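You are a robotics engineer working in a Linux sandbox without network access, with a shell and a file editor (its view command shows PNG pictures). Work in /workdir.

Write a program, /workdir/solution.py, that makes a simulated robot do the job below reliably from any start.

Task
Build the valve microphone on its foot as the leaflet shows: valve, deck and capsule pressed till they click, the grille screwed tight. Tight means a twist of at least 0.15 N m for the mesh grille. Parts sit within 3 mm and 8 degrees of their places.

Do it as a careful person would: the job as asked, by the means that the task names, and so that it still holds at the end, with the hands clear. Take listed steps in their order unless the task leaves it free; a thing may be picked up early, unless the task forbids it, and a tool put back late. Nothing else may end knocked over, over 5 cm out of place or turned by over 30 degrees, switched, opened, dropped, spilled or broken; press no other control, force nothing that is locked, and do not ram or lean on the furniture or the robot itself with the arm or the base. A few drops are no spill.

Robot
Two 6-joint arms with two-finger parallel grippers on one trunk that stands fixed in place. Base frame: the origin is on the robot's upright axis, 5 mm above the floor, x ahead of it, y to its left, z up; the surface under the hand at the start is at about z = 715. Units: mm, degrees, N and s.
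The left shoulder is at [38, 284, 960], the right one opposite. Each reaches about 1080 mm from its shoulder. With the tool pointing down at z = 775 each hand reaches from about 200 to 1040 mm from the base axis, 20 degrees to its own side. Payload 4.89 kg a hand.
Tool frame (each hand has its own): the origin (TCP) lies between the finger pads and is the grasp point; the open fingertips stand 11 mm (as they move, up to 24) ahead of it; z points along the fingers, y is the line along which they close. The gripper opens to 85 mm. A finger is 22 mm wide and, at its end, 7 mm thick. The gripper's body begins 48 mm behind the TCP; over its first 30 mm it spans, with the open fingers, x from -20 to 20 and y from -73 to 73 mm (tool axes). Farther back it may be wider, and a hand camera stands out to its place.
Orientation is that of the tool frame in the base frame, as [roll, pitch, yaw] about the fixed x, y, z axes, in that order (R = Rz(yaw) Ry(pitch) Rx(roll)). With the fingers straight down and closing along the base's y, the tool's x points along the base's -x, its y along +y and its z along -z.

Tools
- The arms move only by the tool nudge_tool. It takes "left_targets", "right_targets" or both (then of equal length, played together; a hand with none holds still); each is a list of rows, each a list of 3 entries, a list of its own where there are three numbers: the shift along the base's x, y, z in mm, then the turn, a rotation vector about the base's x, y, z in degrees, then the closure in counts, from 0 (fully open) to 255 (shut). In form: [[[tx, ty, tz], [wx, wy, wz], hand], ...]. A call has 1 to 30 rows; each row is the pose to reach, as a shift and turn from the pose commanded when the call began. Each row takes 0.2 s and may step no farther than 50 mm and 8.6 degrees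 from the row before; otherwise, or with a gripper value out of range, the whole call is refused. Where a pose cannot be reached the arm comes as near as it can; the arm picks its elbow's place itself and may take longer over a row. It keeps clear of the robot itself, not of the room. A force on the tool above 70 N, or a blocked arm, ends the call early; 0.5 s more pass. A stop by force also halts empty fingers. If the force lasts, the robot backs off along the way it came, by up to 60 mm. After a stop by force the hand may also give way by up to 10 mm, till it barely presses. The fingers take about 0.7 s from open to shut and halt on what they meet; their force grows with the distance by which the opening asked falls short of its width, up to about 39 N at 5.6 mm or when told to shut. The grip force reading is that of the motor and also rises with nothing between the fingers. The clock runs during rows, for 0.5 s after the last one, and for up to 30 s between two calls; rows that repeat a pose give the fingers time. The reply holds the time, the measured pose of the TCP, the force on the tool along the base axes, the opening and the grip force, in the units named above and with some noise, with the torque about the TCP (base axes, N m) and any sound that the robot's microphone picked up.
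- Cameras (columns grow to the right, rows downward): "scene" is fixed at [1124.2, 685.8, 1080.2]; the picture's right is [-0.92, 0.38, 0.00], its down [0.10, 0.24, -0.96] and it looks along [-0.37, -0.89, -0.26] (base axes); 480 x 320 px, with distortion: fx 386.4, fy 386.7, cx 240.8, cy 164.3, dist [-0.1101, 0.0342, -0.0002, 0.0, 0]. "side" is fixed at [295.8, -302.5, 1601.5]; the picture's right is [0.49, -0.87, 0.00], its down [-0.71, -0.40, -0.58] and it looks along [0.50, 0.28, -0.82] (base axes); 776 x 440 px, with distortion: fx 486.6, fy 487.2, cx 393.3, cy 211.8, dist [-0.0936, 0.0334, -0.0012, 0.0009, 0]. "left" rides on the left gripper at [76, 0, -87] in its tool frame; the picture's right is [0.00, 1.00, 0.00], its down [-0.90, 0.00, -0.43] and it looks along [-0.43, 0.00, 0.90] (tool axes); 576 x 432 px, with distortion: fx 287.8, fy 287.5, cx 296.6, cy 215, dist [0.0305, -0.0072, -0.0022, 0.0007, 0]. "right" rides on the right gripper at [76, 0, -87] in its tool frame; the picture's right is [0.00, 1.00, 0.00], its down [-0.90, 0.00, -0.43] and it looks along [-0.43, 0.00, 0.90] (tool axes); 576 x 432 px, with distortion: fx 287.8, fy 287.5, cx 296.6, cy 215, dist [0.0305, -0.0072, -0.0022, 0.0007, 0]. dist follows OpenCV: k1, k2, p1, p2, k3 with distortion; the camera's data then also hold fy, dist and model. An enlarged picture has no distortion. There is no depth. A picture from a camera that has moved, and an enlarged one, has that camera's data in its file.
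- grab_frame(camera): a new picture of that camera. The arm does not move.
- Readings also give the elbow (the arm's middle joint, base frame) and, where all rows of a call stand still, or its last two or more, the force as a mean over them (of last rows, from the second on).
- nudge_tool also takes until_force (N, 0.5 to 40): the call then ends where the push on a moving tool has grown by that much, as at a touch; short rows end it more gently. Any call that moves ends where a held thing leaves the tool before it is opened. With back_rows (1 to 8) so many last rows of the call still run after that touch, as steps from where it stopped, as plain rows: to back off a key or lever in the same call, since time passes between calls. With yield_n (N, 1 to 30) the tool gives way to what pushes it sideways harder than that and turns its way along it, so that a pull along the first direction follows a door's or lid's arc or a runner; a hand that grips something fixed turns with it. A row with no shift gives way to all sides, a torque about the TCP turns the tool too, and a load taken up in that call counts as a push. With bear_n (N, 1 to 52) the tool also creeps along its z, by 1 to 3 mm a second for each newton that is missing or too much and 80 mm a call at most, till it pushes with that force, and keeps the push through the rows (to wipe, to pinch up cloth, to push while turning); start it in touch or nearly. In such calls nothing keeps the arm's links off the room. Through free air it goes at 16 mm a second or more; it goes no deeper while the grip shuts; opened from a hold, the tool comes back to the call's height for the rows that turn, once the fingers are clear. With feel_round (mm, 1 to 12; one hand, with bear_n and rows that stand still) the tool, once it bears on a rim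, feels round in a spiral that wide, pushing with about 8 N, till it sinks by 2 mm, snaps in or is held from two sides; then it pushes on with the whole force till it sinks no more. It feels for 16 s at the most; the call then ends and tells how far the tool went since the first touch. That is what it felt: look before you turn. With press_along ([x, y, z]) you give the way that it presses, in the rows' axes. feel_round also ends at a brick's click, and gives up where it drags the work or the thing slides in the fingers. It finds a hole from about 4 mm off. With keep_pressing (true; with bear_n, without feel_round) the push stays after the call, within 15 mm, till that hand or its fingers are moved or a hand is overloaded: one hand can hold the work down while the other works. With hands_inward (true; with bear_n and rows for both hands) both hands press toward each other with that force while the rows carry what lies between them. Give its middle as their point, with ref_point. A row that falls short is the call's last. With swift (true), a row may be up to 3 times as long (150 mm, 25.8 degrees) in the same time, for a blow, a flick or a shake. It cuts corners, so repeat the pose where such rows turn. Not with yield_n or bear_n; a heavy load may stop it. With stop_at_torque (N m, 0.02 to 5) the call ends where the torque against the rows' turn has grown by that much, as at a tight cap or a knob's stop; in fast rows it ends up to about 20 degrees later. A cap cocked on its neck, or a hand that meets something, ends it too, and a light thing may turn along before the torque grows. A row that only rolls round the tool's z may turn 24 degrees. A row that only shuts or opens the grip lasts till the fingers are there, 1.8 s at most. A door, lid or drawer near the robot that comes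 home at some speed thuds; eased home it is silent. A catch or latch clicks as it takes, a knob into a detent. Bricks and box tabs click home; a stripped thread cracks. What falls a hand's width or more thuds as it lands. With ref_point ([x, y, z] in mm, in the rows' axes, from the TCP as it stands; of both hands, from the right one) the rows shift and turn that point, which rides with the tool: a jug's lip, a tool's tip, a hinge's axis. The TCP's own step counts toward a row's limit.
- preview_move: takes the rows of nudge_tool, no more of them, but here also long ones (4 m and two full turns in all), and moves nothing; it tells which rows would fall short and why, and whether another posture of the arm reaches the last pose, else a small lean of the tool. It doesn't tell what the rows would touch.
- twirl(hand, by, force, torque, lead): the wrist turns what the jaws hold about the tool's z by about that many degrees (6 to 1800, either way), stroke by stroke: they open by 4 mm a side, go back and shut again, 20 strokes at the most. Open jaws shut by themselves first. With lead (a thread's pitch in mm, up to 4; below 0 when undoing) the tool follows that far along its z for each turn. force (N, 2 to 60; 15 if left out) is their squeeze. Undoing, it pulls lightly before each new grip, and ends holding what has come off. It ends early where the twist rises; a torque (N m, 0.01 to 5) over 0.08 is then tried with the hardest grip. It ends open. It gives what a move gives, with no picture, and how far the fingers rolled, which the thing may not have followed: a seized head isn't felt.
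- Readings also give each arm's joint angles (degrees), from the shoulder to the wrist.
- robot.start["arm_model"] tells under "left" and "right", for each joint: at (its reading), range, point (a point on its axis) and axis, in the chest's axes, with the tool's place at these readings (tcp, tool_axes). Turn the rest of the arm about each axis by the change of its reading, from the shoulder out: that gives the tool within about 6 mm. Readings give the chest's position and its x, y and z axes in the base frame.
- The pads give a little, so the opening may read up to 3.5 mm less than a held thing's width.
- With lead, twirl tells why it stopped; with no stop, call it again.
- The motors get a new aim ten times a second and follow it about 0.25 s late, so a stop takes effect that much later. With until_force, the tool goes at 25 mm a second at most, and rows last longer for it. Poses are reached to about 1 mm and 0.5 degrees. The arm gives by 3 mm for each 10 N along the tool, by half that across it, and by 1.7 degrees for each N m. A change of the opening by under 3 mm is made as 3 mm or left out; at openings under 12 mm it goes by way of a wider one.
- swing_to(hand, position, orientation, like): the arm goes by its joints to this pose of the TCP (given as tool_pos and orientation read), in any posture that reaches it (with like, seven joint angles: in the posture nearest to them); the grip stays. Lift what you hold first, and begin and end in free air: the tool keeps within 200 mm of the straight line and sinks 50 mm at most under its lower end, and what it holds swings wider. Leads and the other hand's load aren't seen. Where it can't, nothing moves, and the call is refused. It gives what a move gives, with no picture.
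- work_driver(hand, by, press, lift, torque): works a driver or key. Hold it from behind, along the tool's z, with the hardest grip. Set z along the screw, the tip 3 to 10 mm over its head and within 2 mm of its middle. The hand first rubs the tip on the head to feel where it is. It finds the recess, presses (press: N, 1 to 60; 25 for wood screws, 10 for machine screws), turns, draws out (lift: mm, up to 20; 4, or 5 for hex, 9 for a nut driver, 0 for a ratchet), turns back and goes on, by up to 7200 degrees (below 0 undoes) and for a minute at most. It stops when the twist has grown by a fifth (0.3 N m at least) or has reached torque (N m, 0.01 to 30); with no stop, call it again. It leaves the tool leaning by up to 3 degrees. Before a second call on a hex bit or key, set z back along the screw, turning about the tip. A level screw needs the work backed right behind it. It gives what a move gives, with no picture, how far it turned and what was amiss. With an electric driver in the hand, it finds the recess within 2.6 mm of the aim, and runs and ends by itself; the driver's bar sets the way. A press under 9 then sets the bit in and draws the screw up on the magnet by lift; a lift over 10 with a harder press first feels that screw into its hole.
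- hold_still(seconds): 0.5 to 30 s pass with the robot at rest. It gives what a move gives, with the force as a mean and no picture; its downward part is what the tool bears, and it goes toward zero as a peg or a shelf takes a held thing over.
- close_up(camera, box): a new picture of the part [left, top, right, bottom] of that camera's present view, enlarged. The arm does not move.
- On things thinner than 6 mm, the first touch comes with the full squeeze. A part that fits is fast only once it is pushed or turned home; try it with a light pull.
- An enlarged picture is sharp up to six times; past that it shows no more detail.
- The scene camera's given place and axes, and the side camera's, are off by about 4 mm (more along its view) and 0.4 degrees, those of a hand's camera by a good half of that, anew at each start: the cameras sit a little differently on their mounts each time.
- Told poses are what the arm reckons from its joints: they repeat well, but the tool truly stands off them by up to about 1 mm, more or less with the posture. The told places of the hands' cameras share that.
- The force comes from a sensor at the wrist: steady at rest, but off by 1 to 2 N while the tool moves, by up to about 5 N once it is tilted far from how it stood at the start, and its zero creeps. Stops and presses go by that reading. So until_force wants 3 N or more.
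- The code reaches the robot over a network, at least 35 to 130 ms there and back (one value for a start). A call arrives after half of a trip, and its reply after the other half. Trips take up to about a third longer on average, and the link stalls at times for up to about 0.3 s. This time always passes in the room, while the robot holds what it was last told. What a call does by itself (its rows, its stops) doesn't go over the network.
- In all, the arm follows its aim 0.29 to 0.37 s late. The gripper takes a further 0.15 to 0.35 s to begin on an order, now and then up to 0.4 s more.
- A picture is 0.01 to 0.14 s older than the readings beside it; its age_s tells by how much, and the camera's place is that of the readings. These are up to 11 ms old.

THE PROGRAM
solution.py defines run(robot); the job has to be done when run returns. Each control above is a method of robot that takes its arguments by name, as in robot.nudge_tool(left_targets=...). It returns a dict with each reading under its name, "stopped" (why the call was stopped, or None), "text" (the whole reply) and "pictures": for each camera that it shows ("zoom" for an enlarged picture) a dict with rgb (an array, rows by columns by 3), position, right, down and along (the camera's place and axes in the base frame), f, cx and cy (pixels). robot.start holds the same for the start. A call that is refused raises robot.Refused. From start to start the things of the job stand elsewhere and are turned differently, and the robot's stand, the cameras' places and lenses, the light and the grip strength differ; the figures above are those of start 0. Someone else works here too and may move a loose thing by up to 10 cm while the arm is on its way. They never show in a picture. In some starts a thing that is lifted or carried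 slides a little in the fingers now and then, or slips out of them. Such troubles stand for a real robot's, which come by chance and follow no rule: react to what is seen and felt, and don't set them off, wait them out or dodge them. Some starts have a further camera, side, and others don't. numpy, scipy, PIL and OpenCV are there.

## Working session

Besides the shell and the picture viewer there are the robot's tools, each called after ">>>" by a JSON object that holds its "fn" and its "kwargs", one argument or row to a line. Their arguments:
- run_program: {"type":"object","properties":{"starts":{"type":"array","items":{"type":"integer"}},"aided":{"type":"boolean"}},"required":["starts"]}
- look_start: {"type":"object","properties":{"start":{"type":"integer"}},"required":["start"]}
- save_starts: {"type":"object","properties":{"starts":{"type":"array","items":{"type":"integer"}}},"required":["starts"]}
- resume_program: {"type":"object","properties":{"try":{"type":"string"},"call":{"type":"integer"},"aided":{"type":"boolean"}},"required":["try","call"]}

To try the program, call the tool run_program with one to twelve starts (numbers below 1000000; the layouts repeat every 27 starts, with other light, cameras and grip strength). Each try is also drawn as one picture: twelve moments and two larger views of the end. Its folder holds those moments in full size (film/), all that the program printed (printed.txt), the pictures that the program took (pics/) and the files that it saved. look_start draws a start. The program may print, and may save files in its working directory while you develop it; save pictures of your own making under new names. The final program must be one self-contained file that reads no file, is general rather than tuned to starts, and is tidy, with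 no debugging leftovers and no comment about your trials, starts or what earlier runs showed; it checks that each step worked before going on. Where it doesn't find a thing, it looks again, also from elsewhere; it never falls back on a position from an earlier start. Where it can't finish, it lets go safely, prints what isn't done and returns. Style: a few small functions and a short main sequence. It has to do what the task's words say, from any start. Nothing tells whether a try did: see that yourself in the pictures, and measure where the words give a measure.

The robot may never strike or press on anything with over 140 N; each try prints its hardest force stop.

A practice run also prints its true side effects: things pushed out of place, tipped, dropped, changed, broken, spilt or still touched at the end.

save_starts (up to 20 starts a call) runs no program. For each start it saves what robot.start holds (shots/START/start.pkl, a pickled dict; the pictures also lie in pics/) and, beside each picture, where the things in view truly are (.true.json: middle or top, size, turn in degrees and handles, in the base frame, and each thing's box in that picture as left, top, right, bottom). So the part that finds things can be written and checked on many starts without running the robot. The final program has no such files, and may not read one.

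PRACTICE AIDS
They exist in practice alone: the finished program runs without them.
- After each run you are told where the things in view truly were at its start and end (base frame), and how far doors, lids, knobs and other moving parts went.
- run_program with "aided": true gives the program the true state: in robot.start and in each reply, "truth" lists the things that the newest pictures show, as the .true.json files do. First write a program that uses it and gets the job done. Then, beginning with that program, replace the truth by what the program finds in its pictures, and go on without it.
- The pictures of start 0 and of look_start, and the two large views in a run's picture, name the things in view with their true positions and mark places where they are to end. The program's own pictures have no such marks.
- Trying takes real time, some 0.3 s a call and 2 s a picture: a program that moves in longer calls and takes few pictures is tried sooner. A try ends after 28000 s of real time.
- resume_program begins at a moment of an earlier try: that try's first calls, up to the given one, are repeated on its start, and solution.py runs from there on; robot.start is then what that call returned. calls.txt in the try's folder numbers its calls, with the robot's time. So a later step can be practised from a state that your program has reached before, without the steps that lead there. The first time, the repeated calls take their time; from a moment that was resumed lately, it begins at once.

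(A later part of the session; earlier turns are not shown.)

>>> {"fn": "run_program", "kwargs": {
  "starts": [146,147,148,149,150,151,152,153,154,155]
}}

```text
start 146: the program ran to its end; ended at 1180 s after 663 calls; force stops 0; side effects: none; picture: runs/109_start146/film.png
truly, at the start (base frame, mm): transformer can middle [966.0, -23.0, 741.0], turned -5.0 degrees; round circuit card middle [947.0, -170.0, 748.0], turned 169.0 degrees; trim ring middle [616.0, -25.0, 746.0], turned -130.0 degrees; body tube middle [655.0, -203.0, 785.0], turned -94.0 degrees; foam windscreen middle [582.0, -134.0, 768.0], turned 88.0 degrees; miniature valve middle [861.0, -130.0, 764.0], turned 176.0 degrees; capsule deck middle [731.0, -22.0, 747.0], turned 18.0 degrees; microphone capsule middle [1013.0, -162.0, 740.0], turned -138.0 degrees; mesh grille middle [504.0, -124.0, 756.0], turned -78.0 degrees; yellow duster middle [427.0, -280.0, 747.0], its own corners [[333.0, -274.0, 731.0], [439.0, -266.0, 731.0], [518.0, -353.0, 731.0], [341.0, -339.0, 731.0]], 30% lying open; coiled lead middle [343.0, -483.0, 1140.0], turned -94.0 degrees; microphone foot middle [759.0, -123.0, 811.0], turned 176.0 degrees
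truly, at the end (base frame, mm): transformer can middle [760.0, -123.0, 805.0], turned -64.0 degrees; round circuit card middle [760.0, -123.0, 823.0], turned 175.0 degrees; trim ring middle [761.0, -123.0, 792.0], turned -134.0 degrees; body tube middle [761.0, -123.0, 841.0], turned -72.0 degrees; foam windscreen middle [760.0, -123.0, 926.0], turned 97.0 degrees; miniature valve middle [760.0, -123.0, 843.0], turned -153.0 degrees; capsule deck middle [760.0, -123.0, 884.0], turned -5.0 degrees; microphone capsule middle [760.0, -123.0, 896.0], turned -162.0 degrees; mesh grille middle [760.0, -123.0, 911.0], turned 81.0 degrees; coiled lead middle [343.0, -483.0, 1140.0], turned -94.0 degrees
Mishap: the can slipped out of the fingers

start 147: the program ran to its end; ended at 943 s after 521 calls; force stops 0; side effects: none; picture: runs/109_start147/film.png
truly, at the start (base frame, mm): transformer can middle [1016.0, 272.0, 737.0], turned 31.0 degrees; round circuit card middle [759.0, 449.0, 734.0], turned -53.0 degrees; trim ring middle [619.0, 400.0, 732.0], turned -56.0 degrees; body tube middle [708.0, 166.0, 780.0], turned 22.0 degrees; foam windscreen middle [830.0, 204.0, 764.0], turned -139.0 degrees; miniature valve middle [897.0, 407.0, 761.0], turned -139.0 degrees; capsule deck middle [898.0, 183.0, 742.0], turned 57.0 degrees; microphone capsule middle [1017.0, 378.0, 748.0], turned -40.0 degrees; mesh grille middle [663.0, 235.0, 763.0], turned 109.0 degrees; coiled lead middle [784.0, -211.0, 1137.0], turned -49.0 degrees; yellow duster middle [698.0, -8.0, 745.0], its own corners [[628.0, -70.0, 728.0], [698.0, 10.0, 728.0], [815.0, 5.0, 728.0], [680.0, -111.0, 728.0]], 30% lying open; microphone foot middle [821.0, 340.0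, 804.0], turned -139.0 degrees; microphone job board middle [838.0, 321.0, 733.0], turned -139.0 degrees
truly, at the end (base frame, mm): transformer can middle [822.0, 340.0, 798.0], turned -144.0 degrees; round circuit card middle [822.0, 340.0, 815.0], turned 41.0 degrees; trim ring middle [822.0, 340.0, 786.0], turned 14.0 degrees; body tube middle [822.0, 340.0, 832.0], turned 20.0 degrees; foam windscreen middle [821.0, 341.0, 911.0], turned -136.0 degrees; miniature valve middle [822.0, 340.0, 833.0], turned 5.0 degrees; capsule deck middle [822.0, 340.0, 872.0], turned 41.0 degrees; microphone capsule middle [822.0, 340.0, 883.0], turned -41.0 degrees; mesh grille middle [822.0, 340.0, 897.0], turned -22.0 degrees; coiled lead middle [784.0, -211.0, 1137.0], turned -49.0 degrees

start 148: the program ran to its end; ended at 988 s after 584 calls; force stops 0; side effects: none; picture: runs/109_start148/film.png
truly, at the start (base frame, mm): transformer can middle [858.0, 97.0, 730.0], turned -150.0 degrees; round circuit card middle [970.0, -69.0, 738.0], turned 140.0 degrees; trim ring middle [611.0, -159.0, 736.0], turned 126.0 degrees; body tube middle [589.0, -281.0, 761.0], turned 71.0 degrees; foam windscreen middle [755.0, -256.0, 757.0], turned -132.0 degrees; miniature valve middle [865.0, -47.0, 753.0], turned -137.0 degrees; capsule deck middle [932.0, 48.0, 736.0], turned 90.0 degrees; microphone capsule middle [861.0, 12.0, 741.0], turned 16.0 degrees; mesh grille middle [652.0, -244.0, 756.0], turned 137.0 degrees; yellow duster middle [677.0, -467.0, 737.0], its own corners [[609.0, -531.0, 721.0], [675.0, -449.0, 721.0], [792.0, -450.0, 721.0], [662.0, -570.0, 721.0]], 30% lying open; coiled lead middle [768.0, -667.0, 1130.0],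 turned -47.0 degrees; microphone foot middle [789.0, -117.0, 797.0], turned -137.0 degrees; microphone job board middle [806.0, -134.0, 726.0], turned -137.0 degrees
truly, at the end (base frame, mm): transformer can middle [790.0, -117.0, 791.0], turned -150.0 degrees; round circuit card middle [789.0, -117.0, 809.0], turned -137.0 degrees; trim ring middle [790.0, -117.0, 779.0], turned 148.0 degrees; body tube middle [789.0, -117.0, 825.0], turned 73.0 degrees; foam windscreen middle [789.0, -117.0, 906.0], turned -136.0 degrees; miniature valve middle [789.0, -117.0, 827.0], turned -171.0 degrees; capsule deck middle [789.0, -117.0, 866.0], turned 43.0 degrees; microphone capsule middle [789.0, -117.0, 877.0], turned 16.0 degrees; mesh grille middle [789.0, -117.0, 891.0], turned 153.0 degrees; coiled lead middle [768.0, -667.0, 1130.0], turned -47.0 degrees
Mishap: the can has been moved

start 149: the simulator could not run this start; take another

start 150: the program ran to its end; ended at 1000 s after 594 calls; force stops 0; side effects: none; picture: runs/109_start150/film.png
truly, at the start (base frame, mm): transformer can middle [958.0, 145.0, 733.0], turned -88.0 degrees; round circuit card middle [1062.0, 258.0, 729.0], turned -164.0 degrees; trim ring middle [630.0, 281.0, 716.0], turned -57.0 degrees; body tube middle [808.0, 108.0, 763.0], turned -23.0 degrees; foam windscreen middle [690.0, -8.0, 736.0], turned -140.0 degrees; miniature valve middle [913.0, 306.0, 744.0], turned -135.0 degrees; capsule deck middle [785.0, 369.0, 720.0], turned 124.0 degrees; microphone capsule middle [770.0, 296.0, 732.0], turned 34.0 degrees; mesh grille middle [603.0, 107.0, 736.0], turned 62.0 degrees; yellow duster middle [735.0, -124.0, 729.0], its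 own corners [[669.0, -191.0, 712.0], [733.0, -106.0, 712.0], [850.0, -104.0, 712.0], [723.0, -228.0, 712.0]], 30% lying open; microphone foot middle [836.0, 230.0, 787.0], turned -135.0 degrees; microphone job board middle [854.0, 212.0, 717.0], turned -135.0 degrees; coiled lead middle [832.0, -322.0, 1121.0], turned -45.0 degrees
truly, at the end (base frame, mm): transformer can middle [837.0, 229.0, 782.0], turned -29.0 degrees; round circuit card middle [836.0, 230.0, 799.0], turned -136.0 degrees; trim ring middle [837.0, 230.0, 770.0], turned -1.0 degrees; body tube middle [836.0, 230.0, 815.0], turned -24.0 degrees; foam windscreen middle [836.0, 230.0, 894.0], turned -142.0 degrees; miniature valve middle [836.0, 230.0, 817.0], turned -12.0 degrees; capsule deck middle [836.0, 230.0, 855.0], turned 44.0 degrees; microphone capsule middle [836.0, 230.0, 866.0], turned 34.0 degrees; mesh grille middle [836.0, 230.0, 880.0], turned -14.0 degrees; coiled lead middle [832.0, -322.0, 1121.0], turned -45.0 degrees
Mishap: the tube has been moved

start 151: the program ran to its end; ended at 918 s after 516 calls; force stops 0; side effects: none; picture: runs/109_start151/film.png
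truly, at the start (base frame, mm): transformer can middle [966.0, -395.0, 751.0], turned -92.0 degrees; round circuit card middle [1040.0, -278.0, 735.0], turned -41.0 degrees; trim ring middle [640.0, -114.0, 733.0], turned 122.0 degrees; body tube middle [557.0, -308.0, 751.0], turned -93.0 degrees; foam windscreen middle [683.0, -360.0, 765.0], turned -173.0 degrees; miniature valve middle [910.0, -257.0, 762.0], turned 177.0 degrees; capsule deck middle [852.0, -129.0, 737.0], turned -121.0 degrees; microphone capsule middle [1043.0, -151.0, 738.0], turned -12.0 degrees; mesh grille middle [572.0, -222.0, 753.0], turned 169.0 degrees; coiled lead middle [397.0, -620.0, 1138.0], turned -93.0 degrees; yellow duster middle [477.0, -415.0, 746.0], its own corners [[383.0, -411.0, 729.0], [489.0, -402.0, 729.0], [569.0, -487.0, 729.0], [392.0, -476.0, 729.0]], 30% lying open
truly, at the end (base frame, mm): transformer can middle [808.0, -251.0, 799.0], turned -19.0 degrees; round circuit card middle [808.0, -251.0, 817.0], turned -4.0 degrees; trim ring middle [807.0, -252.0, 788.0], turned -152.0 degrees; body tube middle [807.0, -251.0, 833.0], turned -77.0 degrees; foam windscreen middle [807.0, -251.0, 913.0], turned -171.0 degrees; miniature valve middle [808.0, -251.0, 835.0], turned 106.0 degrees; capsule deck middle [807.0, -251.0, 873.0], turned 175.0 degrees; microphone capsule middle [807.0, -251.0, 884.0], turned -42.0 degrees; mesh grille middle [807.0, -251.0, 898.0], turned 162.0 degrees; coiled lead middle [397.0, -620.0, 1138.0], turned -93.0 degrees; yellow duster middle [477.0, -415.0, 746.0], its own corners [[383.0, -411.0, 729.0], [489.0, -402.0, 729.0], [569.0, -487.0, 729.0], [392.0, -476.0, 729.0]], 30% lying open

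start 152: the program ran to its end; ended at 832 s after 490 calls; force stops 0; side effects: none; picture: runs/109_start152/film.png
truly, at the start (base frame, mm): transformer can middle [847.0, -113.0, 736.0], turned 112.0 degrees; round circuit card middle [948.0, 11.0, 731.0], turned 96.0 degrees; trim ring middle [613.0, -91.0, 729.0], turned 14.0 degrees; body tube middle [598.0, -281.0, 756.0], turned -73.0 degrees; foam windscreen middle [740.0, -201.0, 752.0], turned -154.0 degrees; miniature valve middle [815.0, 20.0, 748.0], turned -128.0 degrees; capsule deck middle [931.0, 110.0, 721.0], turned -156.0 degrees; microphone capsule middle [845.0, 173.0, 722.0], turned -80.0 degrees; mesh grille middle [656.0, -174.0, 751.0], turned -35.0 degrees; yellow duster middle [697.0, -422.0, 729.0], its own corners [[640.0, -497.0, 712.0], [693.0, -405.0, 712.0], [809.0, -388.0, 712.0], [699.0, -527.0, 712.0]], 30% lying open; coiled lead middle [820.0, -605.0, 1121.0], turned -38.0 degrees; microphone foot middle [753.0, -59.0, 795.0], turned -128.0 degrees
truly, at the end (base frame, mm): transformer can middle [753.0, -58.0, 789.0], turned 101.0 degrees; round circuit card middle [753.0, -58.0, 808.0], turned 52.0 degrees; trim ring middle [753.0, -58.0, 776.0], turned 14.0 degrees; body tube middle [753.0, -58.0, 826.0], turned -105.0 degrees; foam windscreen middle [753.0, -58.0, 913.0], turned -152.0 degrees; miniature valve middle [753.0, -58.0, 828.0], turned -167.0 degrees; capsule deck middle [754.0, -58.0, 870.0], turned -128.0 degrees; microphone capsule middle [754.0, -58.0, 882.0], turned -83.0 degrees; mesh grille middle [754.0, -58.0, 897.0], turned 150.0 degrees

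start 153: the program ran to its end; ended at 997 s after 611 calls; force stops 0; side effects: none; picture: runs/109_start153/film.png
truly, at the start (base frame, mm): transformer can middle [933.0, 418.0, 735.0], turned -140.0 degrees; round circuit card middle [1023.0, 396.0, 731.0], turned -67.0 degrees; trim ring middle [698.0, 152.0, 740.0], turned -155.0 degrees; body tube middle [658.0, 71.0, 766.0], turned 42.0 degrees; foam windscreen middle [874.0, 33.0, 761.0], turned -39.0 degrees; miniature valve middle [959.0, 273.0, 758.0], turned -138.0 degrees; capsule deck middle [1053.0, 319.0, 744.0], turned 60.0 degrees; microphone capsule middle [851.0, 366.0, 734.0], turned -58.0 degrees; mesh grille middle [733.0, 41.0, 760.0], turned -139.0 degrees; yellow duster middle [765.0, -151.0, 742.0], its own corners [[696.0, -215.0, 725.0], [764.0, -133.0, 725.0], [881.0, -135.0, 725.0], [749.0, -254.0, 725.0]], 30% lying open; coiled lead middle [855.0, -351.0, 1134.0], turned -48.0 degrees
truly, at the end (base frame, mm): transformer can middle [878.0, 199.0, 796.0], turned 98.0 degrees; round circuit card middle [879.0, 200.0, 814.0], turned -139.0 degrees; trim ring middle [878.0, 199.0, 784.0], turned -132.0 degrees; body tube middle [878.0, 200.0, 831.0], turned 37.0 degrees; foam windscreen middle [878.0, 199.0, 913.0], turned -35.0 degrees; miniature valve middle [878.0, 200.0, 833.0], turned -88.0 degrees; capsule deck middle [879.0, 199.0, 872.0], turned 41.0 degrees; microphone capsule middle [879.0, 199.0, 883.0], turned -64.0 degrees; mesh grille middle [879.0, 199.0, 898.0], turned 91.0 degrees; coiled lead middle [855.0, -351.0, 1134.0], turned -48.0 degrees
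Mishap: the foam slipped out of the fingers

start 154: the program ran to its end; ended at 890 s after 513 calls; force stops 0; side effects: none; picture: runs/109_start154/film.png
truly, at the start (base frame, mm): transformer can middle [999.0, 49.0, 736.0], turned -40.0 degrees; round circuit card middle [992.0, 118.0, 730.0], turned 118.0 degrees; trim ring middle [604.0, -100.0, 727.0], turned -151.0 degrees; body tube middle [665.0, -37.0, 768.0], turned -175.0 degrees; foam windscreen middle [792.0, -172.0, 751.0], turned 122.0 degrees; miniature valve middle [871.0, 70.0, 748.0], turned -128.0 degrees; capsule deck middle [763.0, 117.0, 729.0], turned -132.0 degrees; microphone capsule middle [898.0, -125.0, 735.0], turned -66.0 degrees; mesh grille middle [638.0, -201.0, 739.0], turned 50.0 degrees; yellow duster middle [750.0, -379.0, 731.0], its own corners [[693.0, -454.0, 714.0], [746.0, -361.0, 714.0], [862.0, -344.0, 714.0], [752.0, -483.0, 714.0]], 30% lying open; coiled lead middle [873.0, -562.0, 1123.0], turned -38.0 degrees; microphone foot middle [805.0, -14.0, 793.0], turned -128.0 degrees; microphone job board middle [826.0, -30.0, 719.0], turned -128.0 degrees
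truly, at the end (base frame, mm): transformer can middle [806.0, -15.0, 787.0], turned 44.0 degrees; round circuit card middle [805.0, -14.0, 806.0], turned 51.0 degrees; trim ring middle [806.0, -14.0, 775.0], turned 27.0 degrees; body tube middle [806.0, -14.0, 823.0], turned -173.0 degrees; foam windscreen middle [805.0, -14.0, 908.0], turned 128.0 degrees; miniature valve middle [805.0, -14.0, 825.0], turned -142.0 degrees; capsule deck middle [805.0, -14.0, 865.0], turned -129.0 degrees; microphone capsule middle [805.0, -14.0, 877.0], turned -61.0 degrees; mesh grille middle [805.0, -14.0, 892.0], turned -150.0 degrees

start 155: the program ran to its end; ended at 1085 s after 639 calls; force stops 0; side effects: none; picture: runs/109_start155/film.png
truly, at the start (base frame, mm): transformer can middle [778.0, 280.0, 739.0], turned -68.0 degrees; round circuit card middle [1106.0, 247.0, 748.0], turned -115.0 degrees; trim ring middle [809.0, 129.0, 746.0], turned 136.0 degrees; body tube middle [661.0, 215.0, 751.0], turned -137.0 degrees; foam windscreen middle [885.0, 77.0, 766.0], turned -137.0 degrees; miniature valve middle [948.0, 278.0, 763.0], turned -137.0 degrees; capsule deck middle [981.0, 86.0, 747.0], turned -141.0 degrees; microphone capsule middle [974.0, 434.0, 738.0], turned 55.0 degrees; mesh grille middle [710.0, 24.0, 751.0], turned -50.0 degrees; coiled lead middle [856.0, -342.0, 1138.0], turned -47.0 degrees; yellow duster middle [763.0, -142.0, 746.0], its own corners [[695.0, -207.0, 729.0], [762.0, -124.0, 729.0], [879.0, -125.0, 729.0], [749.0, -246.0, 729.0]], 30% lying open
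truly, at the end (base frame, mm): transformer can middle [874.0, 208.0, 800.0], turned -138.0 degrees; round circuit card middle [874.0, 208.0, 817.0], turned -137.0 degrees; trim ring middle [874.0, 209.0, 788.0], turned 137.0 degrees; body tube middle [874.0, 209.0, 833.0], turned 103.0 degrees; foam windscreen middle [874.0, 209.0, 913.0], turned -140.0 degrees; miniature valve middle [874.0, 208.0, 835.0], turned -151.0 degrees; capsule deck middle [874.0, 209.0, 873.0], turned -137.0 degrees; microphone capsule middle [874.0, 209.0, 884.0], turned 46.0 degrees; mesh grille middle [874.0, 209.0, 898.0], turned 176.0 degrees; coiled lead middle [856.0, -342.0, 1138.0], turned -47.0 degrees
Mishap: the card has been moved
Mishap: the deck came loose under the grille
```

>>> {"fn": "run_program", "kwargs": {
  "starts": [156]
}}

```text
start 156: the program ran to its end; ended at 850 s after 519 calls; force stops 0; side effects: none; picture: runs/110_start156/film.png
truly, at the start (base frame, mm): transformer can middle [1054.0, 147.0, 736.0], turned 12.0 degrees; round circuit card middle [890.0, 286.0, 732.0], turned 121.0 degrees; trim ring middle [697.0, 135.0, 727.0], turned 63.0 degrees; body tube middle [668.0, 10.0, 757.0], turned 131.0 degrees; foam windscreen middle [882.0, 20.0, 752.0], turned -135.0 degrees; miniature valve middle [931.0, 221.0, 748.0], turned -135.0 degrees; capsule deck middle [774.0, 212.0, 731.0], turned -50.0 degrees; microphone capsule middle [918.0, 59.0, 735.0], turned 38.0 degrees; mesh grille middle [759.0, 22.0, 751.0], turned 36.0 degrees; yellow duster middle [765.0, -204.0, 731.0], its own corners [[700.0, -272.0, 714.0], [763.0, -186.0, 714.0], [880.0, -183.0, 714.0], [754.0, -308.0, 714.0]], 30% lying open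; coiled lead middle [865.0, -400.0, 1123.0], turned -45.0 degrees
truly, at the end (base frame, mm): transformer can middle [862.0, 151.0, 788.0], turned 71.0 degrees; round circuit card middle [863.0, 151.0, 807.0], turned 45.0 degrees; trim ring middle [863.0, 151.0, 776.0], turned -69.0 degrees; body tube middle [863.0, 151.0, 824.0], turned 133.0 degrees; foam windscreen middle [863.0, 151.0, 909.0], turned -136.0 degrees; miniature valve middle [863.0, 151.0, 826.0], turned -44.0 degrees; capsule deck middle [863.0, 151.0, 867.0], turned -134.0 degrees; microphone capsule middle [863.0, 151.0, 879.0], turned 15.0 degrees; mesh grille middle [863.0, 151.0, 894.0], turned -59.0 degrees; coiled lead middle [865.0, -400.0, 1123.0], turned -45.0 degrees
```

```bash
cd /workdir; cat > t68.py <<'E'
import glob,cv2,numpy as np,re
ims=[]
for d in sorted(glob.glob('runs/109_start*')+glob.glob('runs/110_start*')):
    z=sorted(glob.glob(d+'/pics/*_zoom.png'),key=lambda f:int(re.findall(r'(\d+)_zoom',f)[0]))
    f=sorted(glob.glob(d+'/film/*.png'))
    if not z or not f: continue
    im=np.vstack([cv2.resize(cv2.imread(f[-1]),(390,260)),cv2.resize(cv2.imread(z[-1]),(390,292))])
    cv2.putText(im,d[-3:],(5,22),0,.8,(0,255,255),2);ims.append(im)
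while len(ims)%5: ims.append(0*ims[0])
cv2.imwrite('v/ends.png',np.vstack([np.hstack(ims[k:k+5]) for k in range(0,len(ims),5)]))
E
python3 t68.py; cmp solution.py bak/solution_109.py && echo same; grep -n "#" solution.py; grep -n -i -E "print\(|start [0-9]|trial|debug|truth" solution.py
```

```text
same
35:# ---------------------------------------------------------------- poses (4 x 4, mm, degrees)
85:# ---------------------------------------------------------------- the arms
270:# ---------------------------------------------------------------- the parts' shapes
272:# Each part is a few turned bodies at nominal size, upright as it is built in: (place of the body's axis,
273:# whether it is opaque, profile). A profile lists (radius, height, 1 for a sharp edge).
304:# The leaflet's steps: how high above the foot's sole each part sits, and how high it begins to be guided.
424:# ---------------------------------------------------------------- fitting shapes to pictures
609:# ---------------------------------------------------------------- depth from three pictures
723:# ---------------------------------------------------------------- keeping clear
901:# ---------------------------------------------------------------- finding things
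907:# Hue, how far it may be off, and the least and the most saturation.
1058:# ---------------------------------------------------------------- the survey
1206:# ---------------------------------------------------------------- choosing grasps
1208:# For each part: the radius that the pads hold, how near they may come to the end that lies away
1209:# from the hand, whether that end is the part's top, and how little such a hold is liked.
1220:# How the pads may lie on a part: the tool's tilt against the part's axis, where that axis crosses the
1221:# pads (off their middle, and in from their end), and how little such a grip is liked.
1359:# ---------------------------------------------------------------- handling the parts
1597:# ---------------------------------------------------------------- building
1599:# How far above its seat a part may stand before it is pressed or screwed home.
1870:# ---------------------------------------------------------------- the job
1872:# A measurement that has nothing to work on ends in a ValueError or an IndexError.
1903:            print('Mishap:', trouble)
1924:        print('Stopped, because %s. Not built in: %s.' % (trouble, ', '.join(world.to_do)))
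```

View /workdir/v/ends.png

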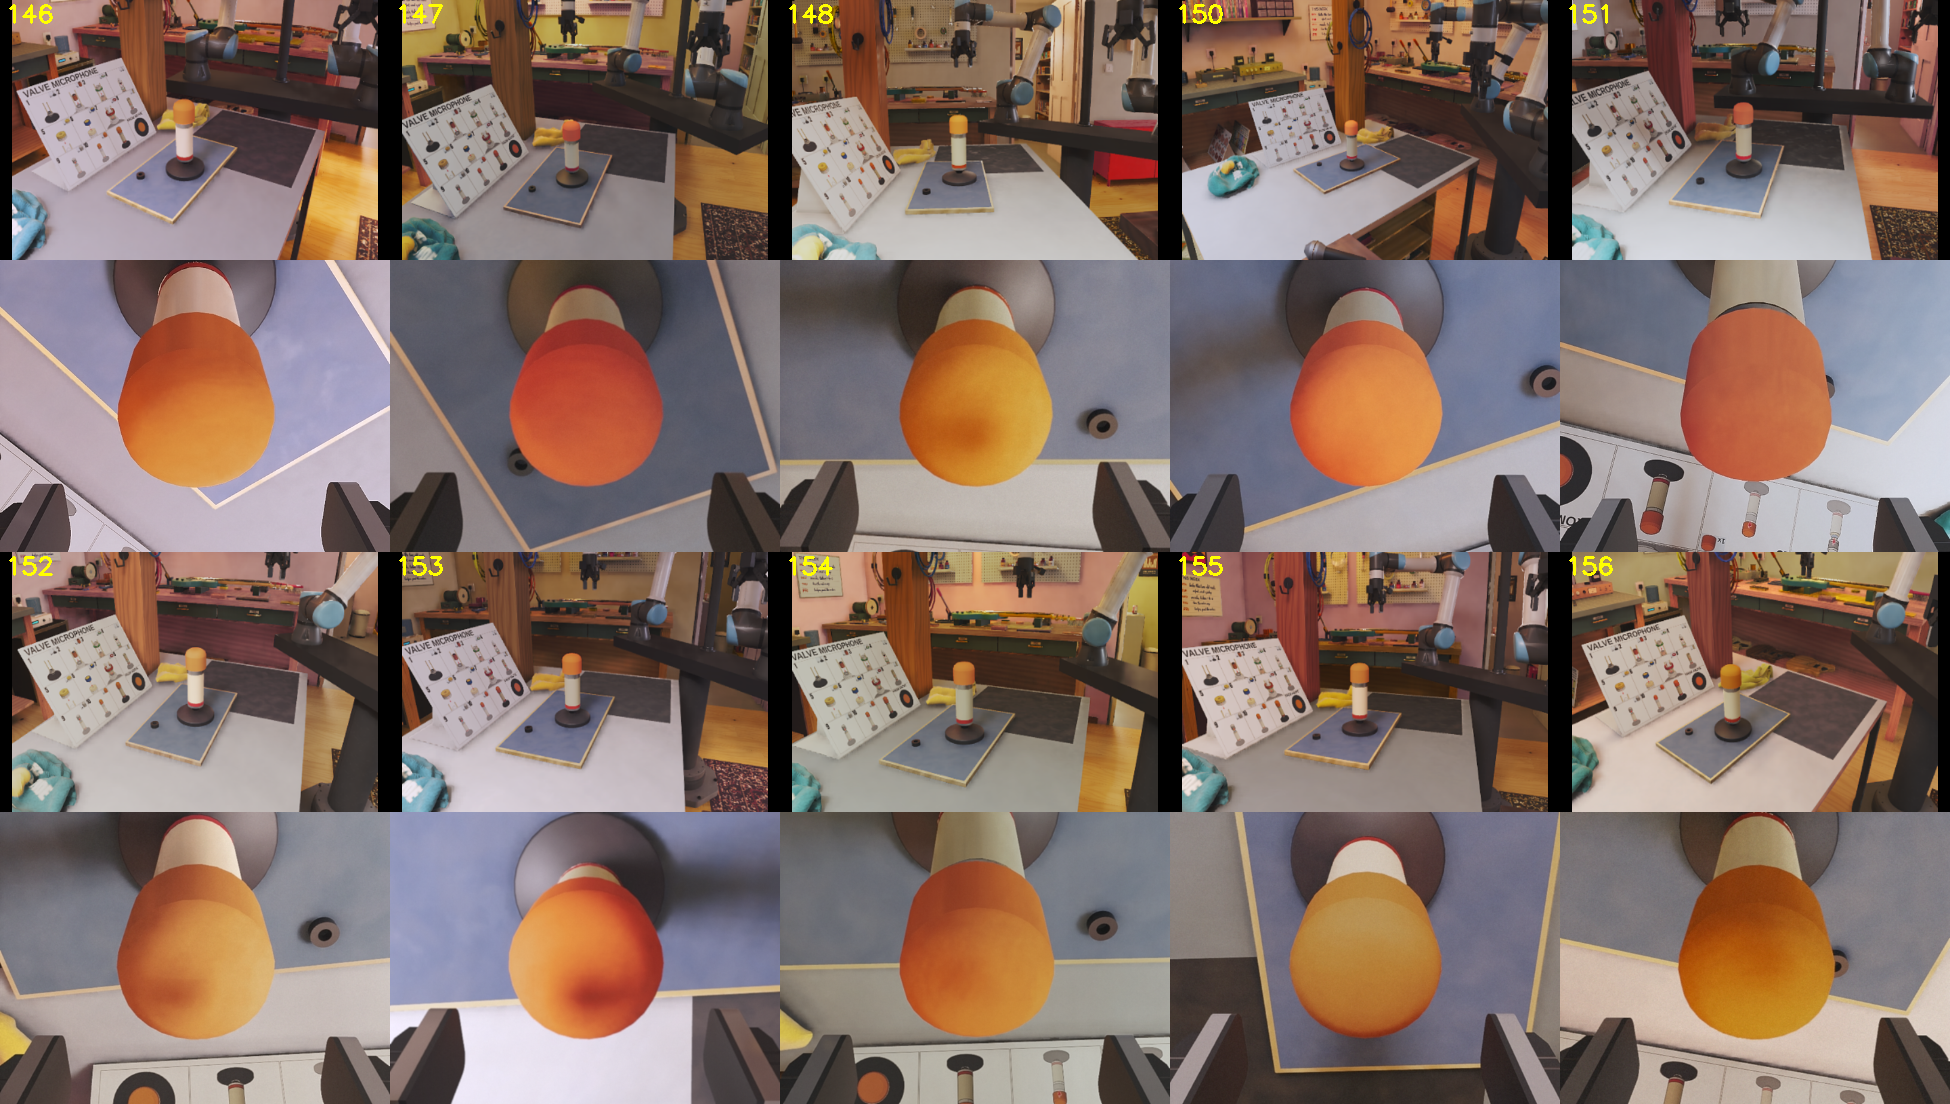

